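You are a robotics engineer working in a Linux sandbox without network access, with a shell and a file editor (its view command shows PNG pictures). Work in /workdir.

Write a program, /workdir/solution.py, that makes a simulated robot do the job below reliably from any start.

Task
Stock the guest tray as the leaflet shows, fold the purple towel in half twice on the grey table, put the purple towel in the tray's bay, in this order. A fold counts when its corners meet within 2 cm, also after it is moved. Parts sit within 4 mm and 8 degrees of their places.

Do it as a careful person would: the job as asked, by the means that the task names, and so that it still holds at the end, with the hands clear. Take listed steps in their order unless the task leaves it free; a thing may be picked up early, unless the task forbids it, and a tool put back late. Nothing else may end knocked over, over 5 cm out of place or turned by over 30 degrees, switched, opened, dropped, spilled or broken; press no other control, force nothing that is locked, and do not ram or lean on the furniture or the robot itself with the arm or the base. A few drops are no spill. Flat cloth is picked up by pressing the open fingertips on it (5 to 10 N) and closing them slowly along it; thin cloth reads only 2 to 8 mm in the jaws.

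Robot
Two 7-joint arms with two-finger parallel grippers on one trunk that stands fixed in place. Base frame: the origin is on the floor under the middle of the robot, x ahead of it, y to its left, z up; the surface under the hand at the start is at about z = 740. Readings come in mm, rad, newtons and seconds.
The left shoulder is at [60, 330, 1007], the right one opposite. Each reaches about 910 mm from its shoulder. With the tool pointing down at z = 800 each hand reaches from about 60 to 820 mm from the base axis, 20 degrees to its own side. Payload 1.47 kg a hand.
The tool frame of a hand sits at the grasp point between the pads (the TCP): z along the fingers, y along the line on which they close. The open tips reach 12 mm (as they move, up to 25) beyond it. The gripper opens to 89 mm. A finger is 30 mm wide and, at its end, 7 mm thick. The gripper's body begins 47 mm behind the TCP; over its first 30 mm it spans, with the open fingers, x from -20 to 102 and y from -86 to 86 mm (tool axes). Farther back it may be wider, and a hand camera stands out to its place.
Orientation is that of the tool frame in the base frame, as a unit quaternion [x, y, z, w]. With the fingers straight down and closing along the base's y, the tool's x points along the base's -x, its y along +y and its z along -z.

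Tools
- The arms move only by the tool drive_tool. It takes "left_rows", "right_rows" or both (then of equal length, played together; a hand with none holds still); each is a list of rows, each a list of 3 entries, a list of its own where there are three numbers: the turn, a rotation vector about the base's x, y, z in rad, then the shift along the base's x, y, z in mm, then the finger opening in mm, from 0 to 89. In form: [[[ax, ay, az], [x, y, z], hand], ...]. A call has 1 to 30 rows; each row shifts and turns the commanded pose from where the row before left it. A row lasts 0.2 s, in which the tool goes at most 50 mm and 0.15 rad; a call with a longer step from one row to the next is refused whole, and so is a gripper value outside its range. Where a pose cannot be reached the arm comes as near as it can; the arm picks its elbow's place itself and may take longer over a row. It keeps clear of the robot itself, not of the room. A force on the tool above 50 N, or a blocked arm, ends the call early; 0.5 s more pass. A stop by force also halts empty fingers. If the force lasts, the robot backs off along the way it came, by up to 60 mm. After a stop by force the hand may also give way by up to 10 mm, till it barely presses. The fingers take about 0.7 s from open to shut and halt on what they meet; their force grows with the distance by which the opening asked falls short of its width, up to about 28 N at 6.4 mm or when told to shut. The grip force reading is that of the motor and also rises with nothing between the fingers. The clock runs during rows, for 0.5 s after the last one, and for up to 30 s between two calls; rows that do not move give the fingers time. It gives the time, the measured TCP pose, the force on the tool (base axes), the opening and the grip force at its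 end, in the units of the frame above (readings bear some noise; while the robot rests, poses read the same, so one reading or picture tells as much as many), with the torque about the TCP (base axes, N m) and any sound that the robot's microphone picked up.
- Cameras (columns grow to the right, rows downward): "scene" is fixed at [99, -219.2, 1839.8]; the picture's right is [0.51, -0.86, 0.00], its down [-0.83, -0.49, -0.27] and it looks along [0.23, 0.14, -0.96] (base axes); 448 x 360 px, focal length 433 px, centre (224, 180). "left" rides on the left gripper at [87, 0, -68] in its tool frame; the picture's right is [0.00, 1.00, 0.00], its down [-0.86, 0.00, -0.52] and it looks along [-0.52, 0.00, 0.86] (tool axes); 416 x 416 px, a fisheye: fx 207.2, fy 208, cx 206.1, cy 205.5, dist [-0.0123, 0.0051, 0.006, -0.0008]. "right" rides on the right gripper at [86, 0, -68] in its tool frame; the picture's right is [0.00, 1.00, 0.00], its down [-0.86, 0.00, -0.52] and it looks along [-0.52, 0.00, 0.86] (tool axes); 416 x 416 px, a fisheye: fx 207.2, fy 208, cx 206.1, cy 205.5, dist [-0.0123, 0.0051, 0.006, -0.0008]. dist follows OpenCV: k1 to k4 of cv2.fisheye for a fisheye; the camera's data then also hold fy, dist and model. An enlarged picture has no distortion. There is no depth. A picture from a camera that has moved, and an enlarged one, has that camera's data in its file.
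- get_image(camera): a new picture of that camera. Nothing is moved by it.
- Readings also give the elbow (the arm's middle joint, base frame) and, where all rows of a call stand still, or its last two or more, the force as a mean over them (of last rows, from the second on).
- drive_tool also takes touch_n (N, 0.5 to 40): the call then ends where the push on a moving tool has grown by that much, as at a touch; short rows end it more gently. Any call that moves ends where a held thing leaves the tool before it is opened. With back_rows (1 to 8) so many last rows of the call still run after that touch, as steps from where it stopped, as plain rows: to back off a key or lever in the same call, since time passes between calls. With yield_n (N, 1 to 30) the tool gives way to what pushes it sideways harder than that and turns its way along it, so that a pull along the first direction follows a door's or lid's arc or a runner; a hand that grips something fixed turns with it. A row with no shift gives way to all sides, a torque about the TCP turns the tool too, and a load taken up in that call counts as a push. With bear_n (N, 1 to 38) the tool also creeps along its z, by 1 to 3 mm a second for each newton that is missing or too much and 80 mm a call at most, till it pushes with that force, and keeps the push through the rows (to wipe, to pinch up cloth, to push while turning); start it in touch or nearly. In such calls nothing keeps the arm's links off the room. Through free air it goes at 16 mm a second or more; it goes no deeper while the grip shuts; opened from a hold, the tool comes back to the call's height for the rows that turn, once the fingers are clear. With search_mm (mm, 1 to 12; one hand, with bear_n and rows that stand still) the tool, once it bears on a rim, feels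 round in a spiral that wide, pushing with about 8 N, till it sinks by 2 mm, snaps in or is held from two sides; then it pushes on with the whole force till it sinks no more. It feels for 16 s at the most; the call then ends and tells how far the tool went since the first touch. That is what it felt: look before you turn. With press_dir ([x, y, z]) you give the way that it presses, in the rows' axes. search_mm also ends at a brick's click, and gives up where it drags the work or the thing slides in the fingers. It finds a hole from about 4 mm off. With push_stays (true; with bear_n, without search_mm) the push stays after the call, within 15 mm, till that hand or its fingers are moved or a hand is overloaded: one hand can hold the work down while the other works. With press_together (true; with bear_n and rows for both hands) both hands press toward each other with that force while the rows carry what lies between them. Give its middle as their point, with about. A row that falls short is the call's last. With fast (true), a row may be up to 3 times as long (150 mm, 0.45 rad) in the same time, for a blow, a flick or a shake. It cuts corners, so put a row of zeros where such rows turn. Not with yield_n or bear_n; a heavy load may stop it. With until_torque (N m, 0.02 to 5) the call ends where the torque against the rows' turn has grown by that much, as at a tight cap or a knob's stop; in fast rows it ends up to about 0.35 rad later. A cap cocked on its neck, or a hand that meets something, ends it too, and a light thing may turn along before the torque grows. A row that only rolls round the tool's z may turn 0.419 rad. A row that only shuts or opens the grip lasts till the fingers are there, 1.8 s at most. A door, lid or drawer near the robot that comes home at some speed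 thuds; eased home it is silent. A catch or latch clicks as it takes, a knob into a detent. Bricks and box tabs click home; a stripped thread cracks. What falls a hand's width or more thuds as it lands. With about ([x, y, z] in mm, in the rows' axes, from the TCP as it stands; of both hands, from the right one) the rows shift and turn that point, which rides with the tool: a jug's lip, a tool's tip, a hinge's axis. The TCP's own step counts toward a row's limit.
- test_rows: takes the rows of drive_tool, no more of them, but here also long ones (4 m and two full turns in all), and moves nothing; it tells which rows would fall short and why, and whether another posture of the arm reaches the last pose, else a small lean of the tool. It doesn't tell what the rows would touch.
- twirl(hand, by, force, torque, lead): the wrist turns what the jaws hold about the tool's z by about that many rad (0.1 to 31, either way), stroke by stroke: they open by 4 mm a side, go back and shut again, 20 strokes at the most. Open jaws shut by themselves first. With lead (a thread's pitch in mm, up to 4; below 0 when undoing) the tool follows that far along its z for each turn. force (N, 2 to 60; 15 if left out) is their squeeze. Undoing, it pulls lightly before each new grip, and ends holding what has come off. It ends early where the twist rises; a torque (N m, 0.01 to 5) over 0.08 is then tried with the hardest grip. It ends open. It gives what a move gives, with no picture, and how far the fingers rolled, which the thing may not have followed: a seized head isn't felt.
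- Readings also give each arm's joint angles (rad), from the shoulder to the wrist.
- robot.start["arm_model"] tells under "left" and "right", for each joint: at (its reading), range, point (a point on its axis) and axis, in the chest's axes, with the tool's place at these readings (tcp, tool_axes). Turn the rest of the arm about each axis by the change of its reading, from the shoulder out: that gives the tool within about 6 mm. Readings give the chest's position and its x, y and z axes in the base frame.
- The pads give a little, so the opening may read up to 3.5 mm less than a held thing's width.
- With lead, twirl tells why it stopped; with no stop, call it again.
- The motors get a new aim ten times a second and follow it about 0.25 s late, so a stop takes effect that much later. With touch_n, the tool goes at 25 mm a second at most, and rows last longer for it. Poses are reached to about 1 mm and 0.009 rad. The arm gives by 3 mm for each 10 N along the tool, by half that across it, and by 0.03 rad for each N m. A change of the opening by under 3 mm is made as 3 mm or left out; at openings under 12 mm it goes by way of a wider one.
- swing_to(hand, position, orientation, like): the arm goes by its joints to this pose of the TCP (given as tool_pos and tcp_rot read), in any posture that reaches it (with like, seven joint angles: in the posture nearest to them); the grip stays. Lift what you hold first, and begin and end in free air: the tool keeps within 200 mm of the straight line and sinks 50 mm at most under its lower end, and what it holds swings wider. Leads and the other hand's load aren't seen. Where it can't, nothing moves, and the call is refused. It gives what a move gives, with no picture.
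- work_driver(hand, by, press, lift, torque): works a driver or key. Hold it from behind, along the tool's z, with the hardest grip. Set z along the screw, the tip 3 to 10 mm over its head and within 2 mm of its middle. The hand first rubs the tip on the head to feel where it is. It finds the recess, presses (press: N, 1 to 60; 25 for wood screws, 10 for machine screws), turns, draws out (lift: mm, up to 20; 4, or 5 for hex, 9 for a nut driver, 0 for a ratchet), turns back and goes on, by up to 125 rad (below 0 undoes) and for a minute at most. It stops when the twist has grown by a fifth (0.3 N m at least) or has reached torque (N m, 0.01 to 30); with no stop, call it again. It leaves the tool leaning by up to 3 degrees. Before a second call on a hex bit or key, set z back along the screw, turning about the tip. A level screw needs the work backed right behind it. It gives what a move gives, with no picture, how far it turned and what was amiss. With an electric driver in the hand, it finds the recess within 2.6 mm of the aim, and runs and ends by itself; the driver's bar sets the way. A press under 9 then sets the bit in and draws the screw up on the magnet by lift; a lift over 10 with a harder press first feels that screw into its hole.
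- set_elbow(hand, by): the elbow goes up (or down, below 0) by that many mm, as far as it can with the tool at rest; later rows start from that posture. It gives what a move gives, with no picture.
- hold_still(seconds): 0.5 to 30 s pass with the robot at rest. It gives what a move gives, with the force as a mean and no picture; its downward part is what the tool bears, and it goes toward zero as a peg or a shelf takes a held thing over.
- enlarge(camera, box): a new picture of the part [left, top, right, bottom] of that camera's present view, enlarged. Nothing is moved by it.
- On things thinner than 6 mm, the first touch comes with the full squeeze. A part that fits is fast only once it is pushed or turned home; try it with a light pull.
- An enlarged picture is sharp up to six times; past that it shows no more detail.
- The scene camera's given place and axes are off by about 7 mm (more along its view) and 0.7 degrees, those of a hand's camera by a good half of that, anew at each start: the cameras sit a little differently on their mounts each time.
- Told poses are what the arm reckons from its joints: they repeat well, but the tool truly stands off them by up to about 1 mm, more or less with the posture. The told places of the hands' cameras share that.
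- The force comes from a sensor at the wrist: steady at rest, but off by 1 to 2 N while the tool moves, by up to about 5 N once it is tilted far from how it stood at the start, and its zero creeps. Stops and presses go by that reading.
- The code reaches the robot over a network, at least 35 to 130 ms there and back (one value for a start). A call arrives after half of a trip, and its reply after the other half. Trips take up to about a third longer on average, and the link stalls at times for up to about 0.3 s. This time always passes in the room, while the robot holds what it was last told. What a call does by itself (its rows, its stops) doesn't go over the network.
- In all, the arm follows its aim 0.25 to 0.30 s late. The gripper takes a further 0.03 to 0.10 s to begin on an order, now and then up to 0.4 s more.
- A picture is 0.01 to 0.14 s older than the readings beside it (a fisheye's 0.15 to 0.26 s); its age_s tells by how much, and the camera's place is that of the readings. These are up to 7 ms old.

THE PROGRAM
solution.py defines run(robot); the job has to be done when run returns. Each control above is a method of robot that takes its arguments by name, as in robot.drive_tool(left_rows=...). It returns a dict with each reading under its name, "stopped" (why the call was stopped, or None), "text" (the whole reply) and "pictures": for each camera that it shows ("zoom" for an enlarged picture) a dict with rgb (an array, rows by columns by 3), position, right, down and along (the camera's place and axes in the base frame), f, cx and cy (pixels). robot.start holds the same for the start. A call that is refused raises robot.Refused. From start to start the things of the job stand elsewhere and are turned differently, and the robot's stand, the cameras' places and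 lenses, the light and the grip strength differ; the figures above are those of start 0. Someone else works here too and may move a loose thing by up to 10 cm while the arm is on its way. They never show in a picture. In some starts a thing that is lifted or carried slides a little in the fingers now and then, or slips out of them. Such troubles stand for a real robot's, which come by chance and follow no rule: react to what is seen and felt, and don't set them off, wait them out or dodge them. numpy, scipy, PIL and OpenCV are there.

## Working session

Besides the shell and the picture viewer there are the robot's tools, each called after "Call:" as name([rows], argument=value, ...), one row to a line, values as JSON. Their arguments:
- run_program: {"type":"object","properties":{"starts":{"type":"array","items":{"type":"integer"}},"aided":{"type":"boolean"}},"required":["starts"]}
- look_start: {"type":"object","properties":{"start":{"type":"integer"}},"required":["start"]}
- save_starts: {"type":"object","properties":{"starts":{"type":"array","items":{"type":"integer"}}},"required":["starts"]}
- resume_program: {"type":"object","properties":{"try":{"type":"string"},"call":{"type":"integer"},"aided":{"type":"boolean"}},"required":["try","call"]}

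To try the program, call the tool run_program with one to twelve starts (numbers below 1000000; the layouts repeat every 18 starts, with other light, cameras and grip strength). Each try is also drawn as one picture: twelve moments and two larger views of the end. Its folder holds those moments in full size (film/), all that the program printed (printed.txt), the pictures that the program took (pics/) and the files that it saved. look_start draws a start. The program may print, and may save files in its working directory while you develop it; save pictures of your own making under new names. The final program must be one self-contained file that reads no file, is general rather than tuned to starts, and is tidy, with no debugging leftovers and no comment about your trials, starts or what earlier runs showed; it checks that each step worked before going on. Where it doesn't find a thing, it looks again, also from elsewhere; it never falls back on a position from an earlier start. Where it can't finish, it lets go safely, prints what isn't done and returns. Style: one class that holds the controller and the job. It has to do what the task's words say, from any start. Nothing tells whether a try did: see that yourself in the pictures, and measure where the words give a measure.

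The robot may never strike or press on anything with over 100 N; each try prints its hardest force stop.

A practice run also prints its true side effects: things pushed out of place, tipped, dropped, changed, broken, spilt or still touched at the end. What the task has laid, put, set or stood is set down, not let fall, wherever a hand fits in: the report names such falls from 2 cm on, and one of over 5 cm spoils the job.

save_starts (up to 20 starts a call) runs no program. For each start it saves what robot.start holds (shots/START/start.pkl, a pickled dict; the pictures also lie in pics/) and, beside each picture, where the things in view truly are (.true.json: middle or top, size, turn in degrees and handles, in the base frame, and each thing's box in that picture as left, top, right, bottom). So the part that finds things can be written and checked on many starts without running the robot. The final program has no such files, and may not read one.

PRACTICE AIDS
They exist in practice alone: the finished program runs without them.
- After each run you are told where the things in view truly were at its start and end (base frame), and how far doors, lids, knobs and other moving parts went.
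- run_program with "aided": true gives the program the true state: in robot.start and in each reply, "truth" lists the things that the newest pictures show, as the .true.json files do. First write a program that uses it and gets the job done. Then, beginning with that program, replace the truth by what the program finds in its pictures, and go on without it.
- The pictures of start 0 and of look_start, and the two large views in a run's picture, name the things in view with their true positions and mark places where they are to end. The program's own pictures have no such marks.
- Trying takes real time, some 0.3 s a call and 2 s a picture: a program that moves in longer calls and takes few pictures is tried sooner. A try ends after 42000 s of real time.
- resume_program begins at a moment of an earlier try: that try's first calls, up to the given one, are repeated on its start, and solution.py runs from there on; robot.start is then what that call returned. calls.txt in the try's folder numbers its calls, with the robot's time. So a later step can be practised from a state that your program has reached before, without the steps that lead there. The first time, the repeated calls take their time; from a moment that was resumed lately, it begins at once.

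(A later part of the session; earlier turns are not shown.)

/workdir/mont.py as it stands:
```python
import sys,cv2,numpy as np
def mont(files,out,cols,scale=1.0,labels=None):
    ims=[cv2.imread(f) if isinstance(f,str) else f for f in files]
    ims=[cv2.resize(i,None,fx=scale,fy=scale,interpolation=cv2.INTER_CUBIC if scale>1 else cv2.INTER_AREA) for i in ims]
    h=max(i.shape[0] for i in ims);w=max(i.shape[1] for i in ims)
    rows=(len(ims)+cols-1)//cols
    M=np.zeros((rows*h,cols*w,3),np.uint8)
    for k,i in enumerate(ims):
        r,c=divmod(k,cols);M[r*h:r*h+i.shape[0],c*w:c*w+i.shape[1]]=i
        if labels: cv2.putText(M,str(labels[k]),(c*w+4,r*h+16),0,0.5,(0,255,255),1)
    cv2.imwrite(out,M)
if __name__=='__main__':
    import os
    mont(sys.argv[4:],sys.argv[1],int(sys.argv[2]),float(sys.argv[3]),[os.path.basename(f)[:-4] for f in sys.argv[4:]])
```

Call:
run_program(starts=[27,28,29,30,31,32,33,34,35], aided=true)

```text
start 27: the program ran to its end; ended at 32 s after 26 calls; force stops 0; side effects: none; picture: runs/019_start27/film.png
truly, at the start (base frame, mm): bamboo guest tray middle [474.0, -427.0, 752.0], turned -167.0 degrees; white soap dish middle [362.0, 419.0, 756.0], turned -152.0 degrees; bamboo soap rack middle [448.0, 295.0, 753.0], turned -90.0 degrees; orange guest soap middle [324.0, 279.0, 762.0], turned -144.0 degrees; blue tooth mug middle [445.0, 200.0, 790.0], turned -90.0 degrees; green guest bottle middle [412.0, 34.0, 758.0], turned -178.0 degrees; pink guest bottle middle [526.0, 362.0, 754.0], turned -90.0 degrees; yellow guest bottle middle [460.0, 116.0, 795.0], turned 76.0 degrees; purple towel middle [474.0, 0.0, 744.0], its own corners [[321.0, 145.0, 753.0], [286.0, -99.0, 743.0], [625.0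, -142.0, 743.0], [659.0, 97.0, 744.0]], 100% lying open; grey table top [695.0, -70.0, 740.0], turned -90.0 degrees; tray's bay top [527.0, -415.0, 747.0], turned -167.0 degrees; toiletries board middle [400.0, 260.0, 744.0], turned -90.0 degrees; guest tray leaflet middle [760.0, -120.0, 873.0], turned -90.0 degrees
truly, at the end (base frame, mm): bamboo guest tray middle [474.0, -427.0, 752.0], turned -167.0 degrees; white soap dish middle [362.0, 419.0, 756.0], turned -152.0 degrees; bamboo soap rack middle [448.0, 295.0, 753.0], turned -90.0 degrees; orange guest soap middle [324.0, 279.0, 762.0], turned -144.0 degrees; blue tooth mug middle [445.0, 200.0, 790.0], turned -90.0 degrees; green guest bottle middle [412.0, 34.0, 758.0], turned -178.0 degrees; pink guest bottle middle [526.0, 362.0, 754.0], turned -90.0 degrees; yellow guest bottle middle [460.0, 116.0, 795.0], turned 76.0 degrees; purple towel middle [474.0, 0.0, 744.0], its own corners [[321.0, 145.0, 753.0], [286.0, -99.0, 743.0], [625.0, -142.0, 743.0], [659.0, 97.0, 744.0]], 100% lying open; grey table top [695.0, -70.0, 740.0], turned -90.0 degrees; tray's bay top [527.0, -415.0, 747.0], turned -167.0 degrees; toiletries board middle [400.0, 260.0, 744.0], turned -90.0 degrees; guest tray leaflet middle [760.0, -120.0, 873.0], turned -90.0 degrees

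start 28: the program ran to its end; ended at 33 s after 26 calls; force stops 0; side effects: none; picture: runs/019_start28/film.png
truly, at the start (base frame, mm): bamboo guest tray middle [417.0, -436.0, 752.0], turned 75.0 degrees; white soap dish middle [344.0, 412.0, 758.0], turned -80.0 degrees; bamboo soap rack middle [437.0, 260.0, 750.0], turned -82.0 degrees; orange guest soap middle [324.0, 309.0, 762.0], turned -34.0 degrees; blue tooth mug middle [384.0, 145.0, 790.0], turned -79.0 degrees; green guest bottle middle [327.0, 207.0, 790.0], turned 3.0 degrees; pink guest bottle middle [409.0, 363.0, 790.0], turned -83.0 degrees; yellow guest bottle middle [288.0, 143.0, 790.0], turned 59.0 degrees; purple towel middle [436.0, -33.0, 744.0], its own corners [[269.0, 100.0, 743.0], [257.0, -147.0, 743.0], [598.0, -162.0, 749.0], [613.0, 79.0, 756.0]], 100% lying open; grey table top [645.0, -70.0, 740.0], turned -90.0 degrees; tray's bay top [402.0, -489.0, 747.0], turned 75.0 degrees; guest tray leaflet middle [695.0, -173.0, 873.0], turned -90.0 degrees; toiletries board middle [350.0, 260.0, 744.0], turned -90.0 degrees
truly, at the end (base frame, mm): bamboo guest tray middle [417.0, -436.0, 752.0], turned 75.0 degrees; white soap dish middle [344.0, 412.0, 758.0], turned -80.0 degrees; bamboo soap rack middle [437.0, 260.0, 750.0], turned -82.0 degrees; orange guest soap middle [324.0, 309.0, 762.0], turned -34.0 degrees; blue tooth mug middle [384.0, 145.0, 790.0], turned -79.0 degrees; green guest bottle middle [327.0, 207.0, 790.0], turned 3.0 degrees; pink guest bottle middle [409.0, 363.0, 790.0], turned -83.0 degrees; yellow guest bottle middle [288.0, 143.0, 790.0], turned 59.0 degrees; purple towel middle [436.0, -33.0, 744.0], its own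 corners [[269.0, 100.0, 743.0], [257.0, -147.0, 743.0], [598.0, -162.0, 749.0], [613.0, 79.0, 756.0]], 100% lying open; grey table top [645.0, -70.0, 740.0], turned -90.0 degrees; tray's bay top [402.0, -489.0, 747.0], turned 75.0 degrees; toiletries board middle [350.0, 260.0, 744.0], turned -90.0 degrees; guest tray leaflet middle [695.0, -173.0, 873.0], turned -90.0 degrees

start 29: the program ran to its end; ended at 33 s after 26 calls; force stops 0; side effects: none; picture: runs/019_start29/film.png
truly, at the start (base frame, mm): bamboo guest tray middle [435.0, -424.0, 752.0], turned 92.0 degrees; white soap dish middle [287.0, 382.0, 758.0], turned -88.0 degrees; bamboo soap rack middle [407.0, 295.0, 753.0], turned -86.0 degrees; orange guest soap middle [314.0, 279.0, 762.0], turned 4.0 degrees; blue tooth mug middle [410.0, 200.0, 790.0], turned -86.0 degrees; green guest bottle middle [235.0, 162.0, 754.0], turned -81.0 degrees; pink guest bottle middle [345.0, 157.0, 790.0], turned 177.0 degrees; yellow guest bottle middle [435.0, 383.0, 790.0], turned -37.0 degrees; purple towel middle [452.0, -45.0, 744.0], its own corners [[276.0, 75.0, 743.0], [282.0, -172.0, 743.0], [618.0, -161.0, 760.0], [618.0, 80.0, 760.0]], 100% lying open; grey table top [645.0, -70.0, 740.0], turned -90.0 degrees; tray's bay top [437.0, -478.0, 747.0], turned 92.0 degrees; toiletries board middle [361.0, 257.0, 744.0], turned -86.0 degrees; guest tray leaflet middle [710.0, -120.0, 873.0], turned -90.0 degrees
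truly, at the end (base frame, mm): bamboo guest tray middle [435.0, -424.0, 752.0], turned 92.0 degrees; white soap dish middle [287.0, 382.0, 758.0], turned -88.0 degrees; bamboo soap rack middle [407.0, 295.0, 753.0], turned -86.0 degrees; orange guest soap middle [314.0, 279.0, 762.0], turned 4.0 degrees; blue tooth mug middle [410.0, 200.0, 790.0], turned -86.0 degrees; green guest bottle middle [235.0, 162.0, 754.0], turned -81.0 degrees; pink guest bottle middle [345.0, 157.0, 790.0], turned 177.0 degrees; yellow guest bottle middle [435.0, 383.0, 790.0], turned -37.0 degrees; purple towel middle [452.0, -45.0, 744.0], its own corners [[276.0, 75.0, 743.0], [282.0, -172.0, 743.0], [618.0, -161.0, 760.0], [618.0, 80.0, 760.0]], 100% lying open; grey table top [645.0, -70.0, 740.0], turned -90.0 degrees; tray's bay top [437.0, -478.0, 747.0], turned 92.0 degrees; toiletries board middle [361.0, 257.0, 744.0], turned -86.0 degrees; guest tray leaflet middle [710.0, -120.0, 873.0], turned -90.0 degrees

start 30: the program ran to its end; ended at 32 s after 26 calls; force stops 0; side effects: none; picture: runs/019_start30/film.png
truly, at the start (base frame, mm): bamboo guest tray middle [409.0, -391.0, 752.0], turned -85.0 degrees; white soap dish middle [304.0, 396.0, 758.0], turned 70.0 degrees; bamboo soap rack middle [406.0, 279.0, 753.0], turned -92.0 degrees; orange guest soap middle [279.0, 142.0, 762.0], turned -169.0 degrees; blue tooth mug middle [399.0, 184.0, 790.0], turned -92.0 degrees; green guest bottle middle [279.0, 231.0, 790.0], turned -77.0 degrees; pink guest bottle middle [361.0, 118.0, 790.0], turned 56.0 degrees; yellow guest bottle middle [409.0, 436.0, 754.0], turned -5.0 degrees; purple towel middle [439.0, -49.0, 743.0], its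 own corners [[266.0, 75.0, 743.0], [266.0, -173.0, 743.0], [608.0, -168.0, 743.0], [612.0, 72.0, 749.0]], 100% lying open; grey table top [645.0, -70.0, 740.0], turned -90.0 degrees; tray's bay top [404.0, -337.0, 747.0], turned -85.0 degrees; toiletries board middle [357.0, 245.0, 744.0], turned -92.0 degrees; guest tray leaflet middle [710.0, -120.0, 873.0], turned -90.0 degrees
truly, at the end (base frame, mm): bamboo guest tray middle [409.0, -391.0, 752.0], turned -85.0 degrees; white soap dish middle [304.0, 396.0, 758.0], turned 70.0 degrees; bamboo soap rack middle [406.0, 279.0, 753.0], turned -92.0 degrees; orange guest soap middle [279.0, 142.0, 762.0], turned -169.0 degrees; blue tooth mug middle [399.0, 184.0, 790.0], turned -92.0 degrees; green guest bottle middle [279.0, 231.0, 790.0], turned -77.0 degrees; pink guest bottle middle [361.0, 118.0, 790.0], turned 56.0 degrees; yellow guest bottle middle [409.0, 436.0, 754.0], turned -5.0 degrees; purple towel middle [439.0, -49.0, 743.0], its own corners [[266.0, 75.0, 743.0], [266.0, -173.0, 743.0], [608.0, -168.0, 743.0], [612.0, 72.0, 749.0]], 100% lying open; grey table top [645.0, -70.0, 740.0], turned -90.0 degrees; tray's bay top [404.0, -337.0, 747.0], turned -85.0 degrees; toiletries board middle [357.0, 245.0, 744.0], turned -92.0 degrees; guest tray leaflet middle [710.0, -120.0, 873.0], turned -90.0 degrees

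start 31: the program ran to its end; ended at 31 s after 26 calls; force stops 0; side effects: none; picture: runs/019_start31/film.png
truly, at the start (base frame, mm): bamboo guest tray middle [399.0, -321.0, 752.0], turned 96.0 degrees; white soap dish middle [332.0, 475.0, 758.0], turned 3.0 degrees; bamboo soap rack middle [429.0, 415.0, 753.0], turned -178.0 degrees; orange guest soap middle [266.0, 397.0, 761.0], turned 0.0 degrees; blue tooth mug middle [406.0, 307.0, 790.0], turned -87.0 degrees; green guest bottle middle [488.0, 526.0, 754.0], turned 99.0 degrees; pink guest bottle middle [326.0, 275.0, 790.0], turned 137.0 degrees; yellow guest bottle middle [289.0, 220.0, 790.0], turned 34.0 degrees; purple towel middle [451.0, 50.0, 744.0], its own corners [[276.0, 173.0, 743.0], [279.0, -75.0, 743.0], [617.0, -68.0, 757.0], [618.0, 173.0, 760.0]], 100% lying open; grey table top [645.0, 30.0, 740.0], turned -90.0 degrees; tray's bay top [405.0, -375.0, 747.0], turned 96.0 degrees; toiletries board middle [358.0, 364.0, 744.0], turned -87.0 degrees; guest tray leaflet middle [710.0, -20.0, 873.0], turned -90.0 degrees
truly, at the end (base frame, mm): bamboo guest tray middle [399.0, -321.0, 752.0], turned 96.0 degrees; white soap dish middle [332.0, 475.0, 758.0], turned 3.0 degrees; bamboo soap rack middle [429.0, 415.0, 753.0], turned -178.0 degrees; orange guest soap middle [266.0, 397.0, 761.0], turned 0.0 degrees; blue tooth mug middle [406.0, 307.0, 790.0], turned -87.0 degrees; green guest bottle middle [488.0, 526.0, 754.0], turned 99.0 degrees; pink guest bottle middle [326.0, 275.0, 790.0], turned 137.0 degrees; yellow guest bottle middle [289.0, 220.0, 790.0], turned 34.0 degrees; purple towel middle [451.0, 50.0, 744.0], its own corners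 [[276.0, 173.0, 743.0], [279.0, -75.0, 743.0], [617.0, -68.0, 757.0], [618.0, 173.0, 760.0]], 100% lying open; grey table top [645.0, 30.0, 740.0], turned -90.0 degrees; tray's bay top [405.0, -375.0, 747.0], turned 96.0 degrees; toiletries board middle [358.0, 364.0, 744.0], turned -87.0 degrees; guest tray leaflet middle [710.0, -20.0, 873.0], turned -90.0 degrees

start 32: the program ran to its end; ended at 33 s after 26 calls; force stops 0; side effects: none; picture: runs/019_start32/film.png
truly, at the start (base frame, mm): bamboo guest tray middle [429.0, -344.0, 752.0], turned -104.0 degrees; white soap dish middle [301.0, 403.0, 758.0], turned -65.0 degrees; bamboo soap rack middle [439.0, 322.0, 750.0], turned -93.0 degrees; orange guest soap middle [351.0, 281.0, 762.0], turned 32.0 degrees; blue tooth mug middle [395.0, 200.0, 790.0], turned -90.0 degrees; green guest bottle middle [335.0, 204.0, 790.0], turned -14.0 degrees; pink guest bottle middle [381.0, 125.0, 790.0], turned -70.0 degrees; yellow guest bottle middle [482.0, 122.0, 754.0], turned 90.0 degrees; purple towel middle [438.0, -35.0, 743.0], its own corners [[271.0, 98.0, 743.0], [259.0, -150.0, 743.0], [602.0, -163.0, 743.0], [616.0, 77.0, 753.0]], 100% lying open; grey table top [645.0, -70.0, 740.0], turned -90.0 degrees; tray's bay top [442.0, -291.0, 747.0], turned -104.0 degrees; toiletries board middle [350.0, 260.0, 744.0], turned -90.0 degrees; guest tray leaflet middle [711.0, -104.0, 873.0], turned -90.0 degrees
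truly, at the end (base frame, mm): bamboo guest tray middle [429.0, -344.0, 752.0], turned -104.0 degrees; white soap dish middle [301.0, 403.0, 758.0], turned -65.0 degrees; bamboo soap rack middle [439.0, 322.0, 750.0], turned -93.0 degrees; orange guest soap middle [351.0, 281.0, 762.0], turned 32.0 degrees; blue tooth mug middle [395.0, 200.0, 790.0], turned -90.0 degrees; green guest bottle middle [335.0, 204.0, 790.0], turned -14.0 degrees; pink guest bottle middle [381.0, 125.0, 790.0], turned -70.0 degrees; yellow guest bottle middle [482.0, 122.0, 754.0], turned 90.0 degrees; purple towel middle [438.0, -35.0, 743.0], its own corners [[271.0, 98.0, 743.0], [259.0, -150.0, 743.0], [602.0, -163.0, 743.0], [616.0, 77.0, 753.0]], 100% lying open; grey table top [645.0, -70.0, 740.0], turned -90.0 degrees; tray's bay top [442.0, -291.0, 747.0], turned -104.0 degrees; toiletries board middle [350.0, 260.0, 744.0], turned -90.0 degrees; guest tray leaflet middle [711.0, -104.0, 873.0], turned -90.0 degrees

start 33: the program ran to its end; ended at 34 s after 26 calls; force stops 0; side effects: none; picture: runs/019_start33/film.png
truly, at the start (base frame, mm): bamboo guest tray middle [405.0, -239.0, 752.0], turned -104.0 degrees; white soap dish middle [342.0, 504.0, 758.0], turned -149.0 degrees; bamboo soap rack middle [441.0, 434.0, 753.0], turned -74.0 degrees; orange guest soap middle [316.0, 405.0, 762.0], turned -2.0 degrees; blue tooth mug middle [387.0, 331.0, 790.0], turned 90.0 degrees; green guest bottle middle [324.0, 317.0, 790.0], turned -95.0 degrees; pink guest bottle middle [283.0, 254.0, 790.0], turned 4.0 degrees; yellow guest bottle middle [379.0, 185.0, 754.0], turned 177.0 degrees; purple towel middle [446.0, 14.0, 746.0], its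 own corners [[268.0, 132.0, 743.0], [287.0, -113.0, 756.0], [614.0, -101.0, 753.0], [613.0, 140.0, 753.0]], 97% lying open; grey table top [645.0, 30.0, 740.0], turned -90.0 degrees; tray's bay top [418.0, -187.0, 747.0], turned -104.0 degrees; guest tray leaflet middle [710.0, -20.0, 873.0], turned -90.0 degrees; toiletries board middle [360.0, 378.0, 744.0], turned -92.0 degrees
truly, at the end (base frame, mm): bamboo guest tray middle [405.0, -239.0, 752.0], turned -104.0 degrees; white soap dish middle [342.0, 504.0, 758.0], turned -149.0 degrees; bamboo soap rack middle [441.0, 434.0, 753.0], turned -74.0 degrees; orange guest soap middle [316.0, 405.0, 762.0], turned -2.0 degrees; blue tooth mug middle [387.0, 331.0, 790.0], turned 90.0 degrees; green guest bottle middle [324.0, 317.0, 790.0], turned -95.0 degrees; pink guest bottle middle [283.0, 254.0, 790.0], turned 4.0 degrees; yellow guest bottle middle [379.0, 185.0, 754.0], turned 177.0 degrees; purple towel middle [446.0, 14.0, 746.0], its own corners [[268.0, 132.0, 743.0], [287.0, -113.0, 756.0], [614.0, -101.0, 753.0], [613.0, 140.0, 753.0]], 97% lying open; grey table top [645.0, 30.0, 740.0], turned -90.0 degrees; tray's bay top [418.0, -187.0, 747.0], turned -104.0 degrees; toiletries board middle [360.0, 378.0, 744.0], turned -92.0 degrees; guest tray leaflet middle [710.0, -20.0, 873.0], turned -90.0 degrees

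start 34: the program ran to its end; ended at 33 s after 26 calls; force stops 0; side effects: none; picture: runs/019_start34/film.png
truly, at the start (base frame, mm): bamboo guest tray middle [412.0, -402.0, 752.0], turned 116.0 degrees; white soap dish middle [299.0, 392.0, 758.0], turned -138.0 degrees; bamboo soap rack middle [440.0, 284.0, 753.0], turned -28.0 degrees; orange guest soap middle [304.0, 282.0, 762.0], turned -100.0 degrees; blue tooth mug middle [427.0, 402.0, 790.0], turned -121.0 degrees; green guest bottle middle [289.0, 112.0, 790.0], turned -73.0 degrees; pink guest bottle middle [342.0, 199.0, 790.0], turned 121.0 degrees; yellow guest bottle middle [395.0, 113.0, 790.0], turned -45.0 degrees; purple towel middle [443.0, -35.0, 743.0], its own corners [[274.0, 96.0, 743.0], [265.0, -152.0, 743.0], [607.0, -162.0, 743.0], [617.0, 79.0, 758.0]], 100% lying open; grey table top [645.0, -70.0, 740.0], turned -90.0 degrees; tray's bay top [436.0, -451.0, 747.0], turned 116.0 degrees; toiletries board middle [372.0, 258.0, 744.0], turned -90.0 degrees; guest tray leaflet middle [710.0, -120.0, 873.0], turned -90.0 degrees
truly, at the end (base frame, mm): bamboo guest tray middle [412.0, -402.0, 752.0], turned 116.0 degrees; white soap dish middle [299.0, 392.0, 758.0], turned -138.0 degrees; bamboo soap rack middle [440.0, 284.0, 753.0], turned -28.0 degrees; orange guest soap middle [304.0, 282.0, 762.0], turned -100.0 degrees; blue tooth mug middle [427.0, 402.0, 790.0], turned -121.0 degrees; green guest bottle middle [289.0, 112.0, 790.0], turned -73.0 degrees; pink guest bottle middle [342.0, 199.0, 790.0], turned 121.0 degrees; yellow guest bottle middle [395.0, 113.0, 790.0], turned -45.0 degrees; purple towel middle [443.0, -35.0, 743.0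], its own corners [[274.0, 96.0, 743.0], [265.0, -152.0, 743.0], [607.0, -162.0, 743.0], [617.0, 79.0, 758.0]], 100% lying open; grey table top [645.0, -70.0, 740.0], turned -90.0 degrees; tray's bay top [436.0, -451.0, 747.0], turned 116.0 degrees; toiletries board middle [372.0, 258.0, 744.0], turned -90.0 degrees; guest tray leaflet middle [710.0, -120.0, 873.0], turned -90.0 degrees

start 35: the program ran to its end; ended at 33 s after 26 calls; force stops 0; side effects: none; picture: runs/019_start35/film.png
truly, at the start (base frame, mm): bamboo guest tray middle [460.0, -461.0, 752.0], turned 6.0 degrees; white soap dish middle [328.0, 403.0, 758.0], turned 161.0 degrees; bamboo soap rack middle [476.0, 386.0, 753.0], turned 23.0 degrees; orange guest soap middle [392.0, 319.0, 762.0], turned 168.0 degrees; blue tooth mug middle [471.0, 238.0, 790.0], turned -79.0 degrees; green guest bottle middle [473.0, 168.0, 790.0], turned -174.0 degrees; pink guest bottle middle [319.0, 116.0, 754.0], turned 102.0 degrees; yellow guest bottle middle [413.0, 167.0, 790.0], turned 47.0 degrees; purple towel middle [490.0, -85.0, 743.0], its own corners [[314.0, 37.0, 743.0], [318.0, -211.0, 743.0], [660.0, -202.0, 744.0], [661.0, 38.0, 748.0]], 100% lying open; grey table top [695.0, -70.0, 740.0], turned -90.0 degrees; tray's bay top [406.0, -466.0, 747.0], turned 6.0 degrees; toiletries board middle [416.0, 288.0, 744.0], turned -79.0 degrees; guest tray leaflet middle [760.0, -120.0, 873.0], turned -90.0 degrees
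truly, at the end (base frame, mm): bamboo guest tray middle [460.0, -461.0, 752.0], turned 6.0 degrees; white soap dish middle [328.0, 403.0, 758.0], turned 161.0 degrees; bamboo soap rack middle [476.0, 386.0, 753.0], turned 23.0 degrees; orange guest soap middle [392.0, 319.0, 762.0], turned 168.0 degrees; blue tooth mug middle [471.0, 238.0, 790.0], turned -79.0 degrees; green guest bottle middle [473.0, 168.0, 790.0], turned -174.0 degrees; pink guest bottle middle [319.0, 116.0, 754.0], turned 102.0 degrees; yellow guest bottle middle [413.0, 167.0, 790.0], turned 47.0 degrees; purple towel middle [490.0, -85.0, 743.0], its own corners [[314.0, 37.0, 743.0], [318.0, -211.0, 743.0], [660.0, -202.0, 744.0], [661.0, 38.0, 748.0]], 100% lying open; grey table top [695.0, -70.0, 740.0], turned -90.0 degrees; tray's bay top [406.0, -466.0, 747.0], turned 6.0 degrees; toiletries board middle [416.0, 288.0, 744.0], turned -79.0 degrees; guest tray leaflet middle [760.0, -120.0, 873.0], turned -90.0 degrees
```

```bash
cd /workdir; cat runs/018_start18/out.txt; head -2 runs/018_start2[0-3]/out.txt; python3 mont.py v/a.png 3 1 runs/002_start0/leaf_zoom.png runs/002_start0/leaf[abc]_zoom.png
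```

```text
left [ 373.  116. 1074.] [1.06, -0.37, -0.38, 2.07, -0.13, 1.42, -2.42]
right [ 419. -197. 1060.] [1.42, -0.54, -0.82, 2.09, -0.39, 1.45, -2.42]
right 3.6 [ 400. -380. 1000.] [0.26, -0.48, -0.34, 2.38, -0.17, 1.23, 0.01]
left 5.5 [ 400.  331. 1000.] [0.33, -0.48, -0.28, 2.39, -0.14, 1.23, -1.44]
left 8.9 [400. 330. 931.] 90 [0.33, -0.42, -0.3, 2.54, -0.14, 1.01, -1.44] [-5.0, 369.1, 1294.8]
right 8.9 [ 445. -242.  900.] 84 [0.13, -0.16, 0.09, 2.41, 0.02, 0.89, 1.9] [64.9, -324.9, 1305.1]
left 13.7 [363. 400. 931.] 180 [-0.07, -0.52, -0.14, 2.63, -0.08, 1.03, -0.16] [-41.1, 330.1, 1286.9]
right 13.7 [ 413. -276.  941.] 189 [0.3, -0.35, -0.14, 2.47, -0.05, 1.02, 0.04] [12.0, -352.1, 1300.1]
left 18.5 [363. 230. 930.] 180 [0.13, -0.49, 0.18, 2.6, 0.09, 1.02, 0.24] [-31.9, 333.0, 1289.9]
right 18.5 [ 455. -298.  900.] 294 [0.49, -0.17, -0.4, 2.41, -0.09, 0.89, -1.84] [69.0, -347.9, 1303.8]
left 23.3 [363.  60. 931.] 180 [0.25, -0.19, 0.46, 2.34, 0.1, 0.98, 0.64] [45.1, 310.0, 1304.0]
right 23.3 [ 401. -380. 1000.] 180 [0.13, -0.46, -0.23, 2.38, -0.11, 1.22, -0.04] [-23.1, -353.0, 1291.8]
left 26.6 [400. 140. 930.] 270 [-0.0, -0.25, 0.49, 2.39, 0.15, 0.98, 1.96] [32.1, 305.1, 1302.1]
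left 29.0 [399. 350. 930.] 270 [-0.2, -0.41, 0.13, 2.54, 0.06, 1.0, 1.46] [-5.0, 310.0, 1296.9]
right 32.2 [ 420.  -60. 1000.] 180 [0.38, -0.09, 0.26, 2.04, 0.02, 1.19, 0.63] [78.0, -309.1, 1303.1]
t 165.6616222858429
==> runs/018_start20/out.txt <==
left [ 389.   46. 1078.] [0.57, -0.15, 0.13, 1.88, 0.02, 1.41, -2.45]
right [ 371. -276. 1093.] [1.27, -0.82, -0.68, 2.15, -0.48, 1.67, -2.43]

==> runs/018_start21/out.txt <==
left [436. 155. 999.] [0.69, -0.21, -0.24, 2.17, -0.05, 1.18, -2.66]
right [ 368. -134. 1074.] [1.07, -0.42, -0.4, 2.11, -0.16, 1.43, -2.42]

==> runs/018_start22/out.txt <==
left [ 446.  124. 1021.] [0.71, -0.14, -0.21, 2.03, -0.03, 1.24, -2.62]
right [ 360. -154. 1090.] [1.02, -0.48, -0.37, 2.11, -0.17, 1.48, -2.44]

==> runs/018_start23/out.txt <==
left [ 437.  153. 1029.] [0.7, -0.22, -0.23, 2.09, -0.05, 1.26, -2.66]
right [ 416. -203. 1053.] [1.4, -0.56, -0.82, 2.12, -0.4, 1.44, -2.42]
```

View /workdir/v/a.png

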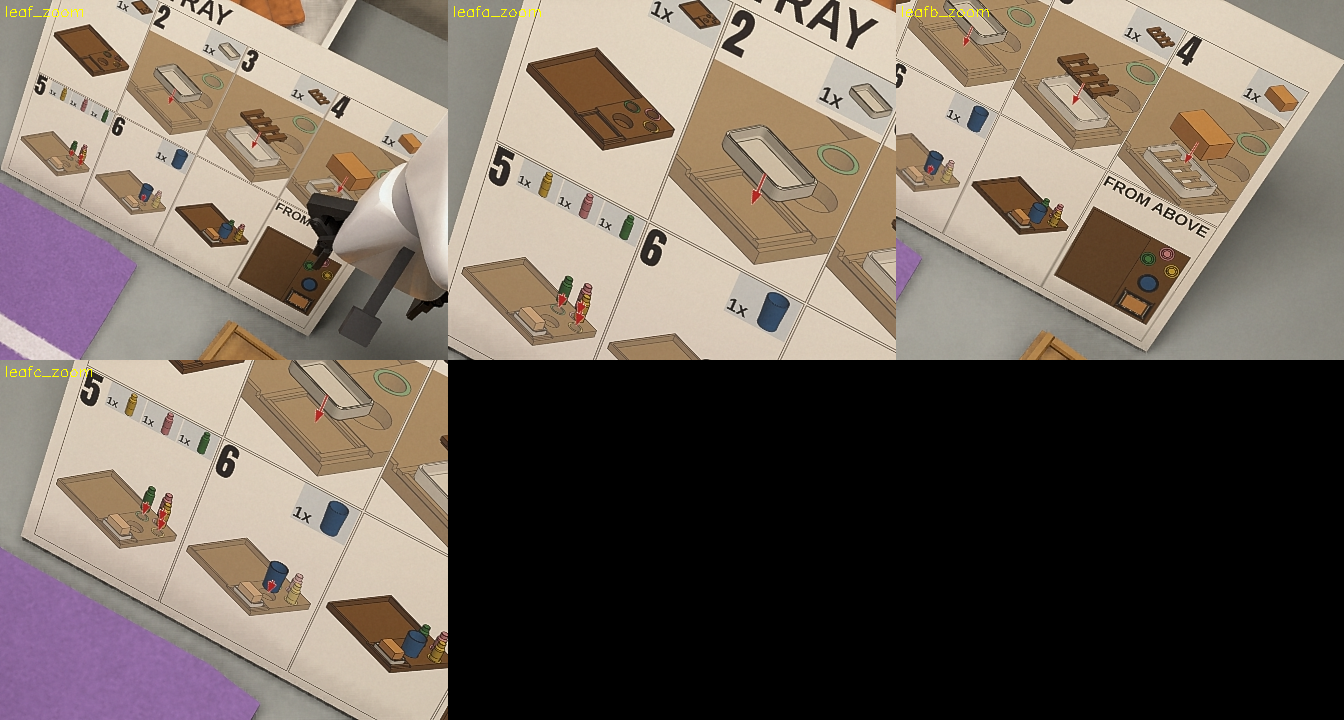

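```bash
cd /workdir; python3 mont.py v/a.png 4 1 runs/018_start23/p*_L.png runs/018_start23/p00* runs/018_start23/p*towel* runs/018_start23/p02* runs/018_start23/p03* runs/018_start23/p04* runs/018_start23/p08*
```

```text
(no output)
```

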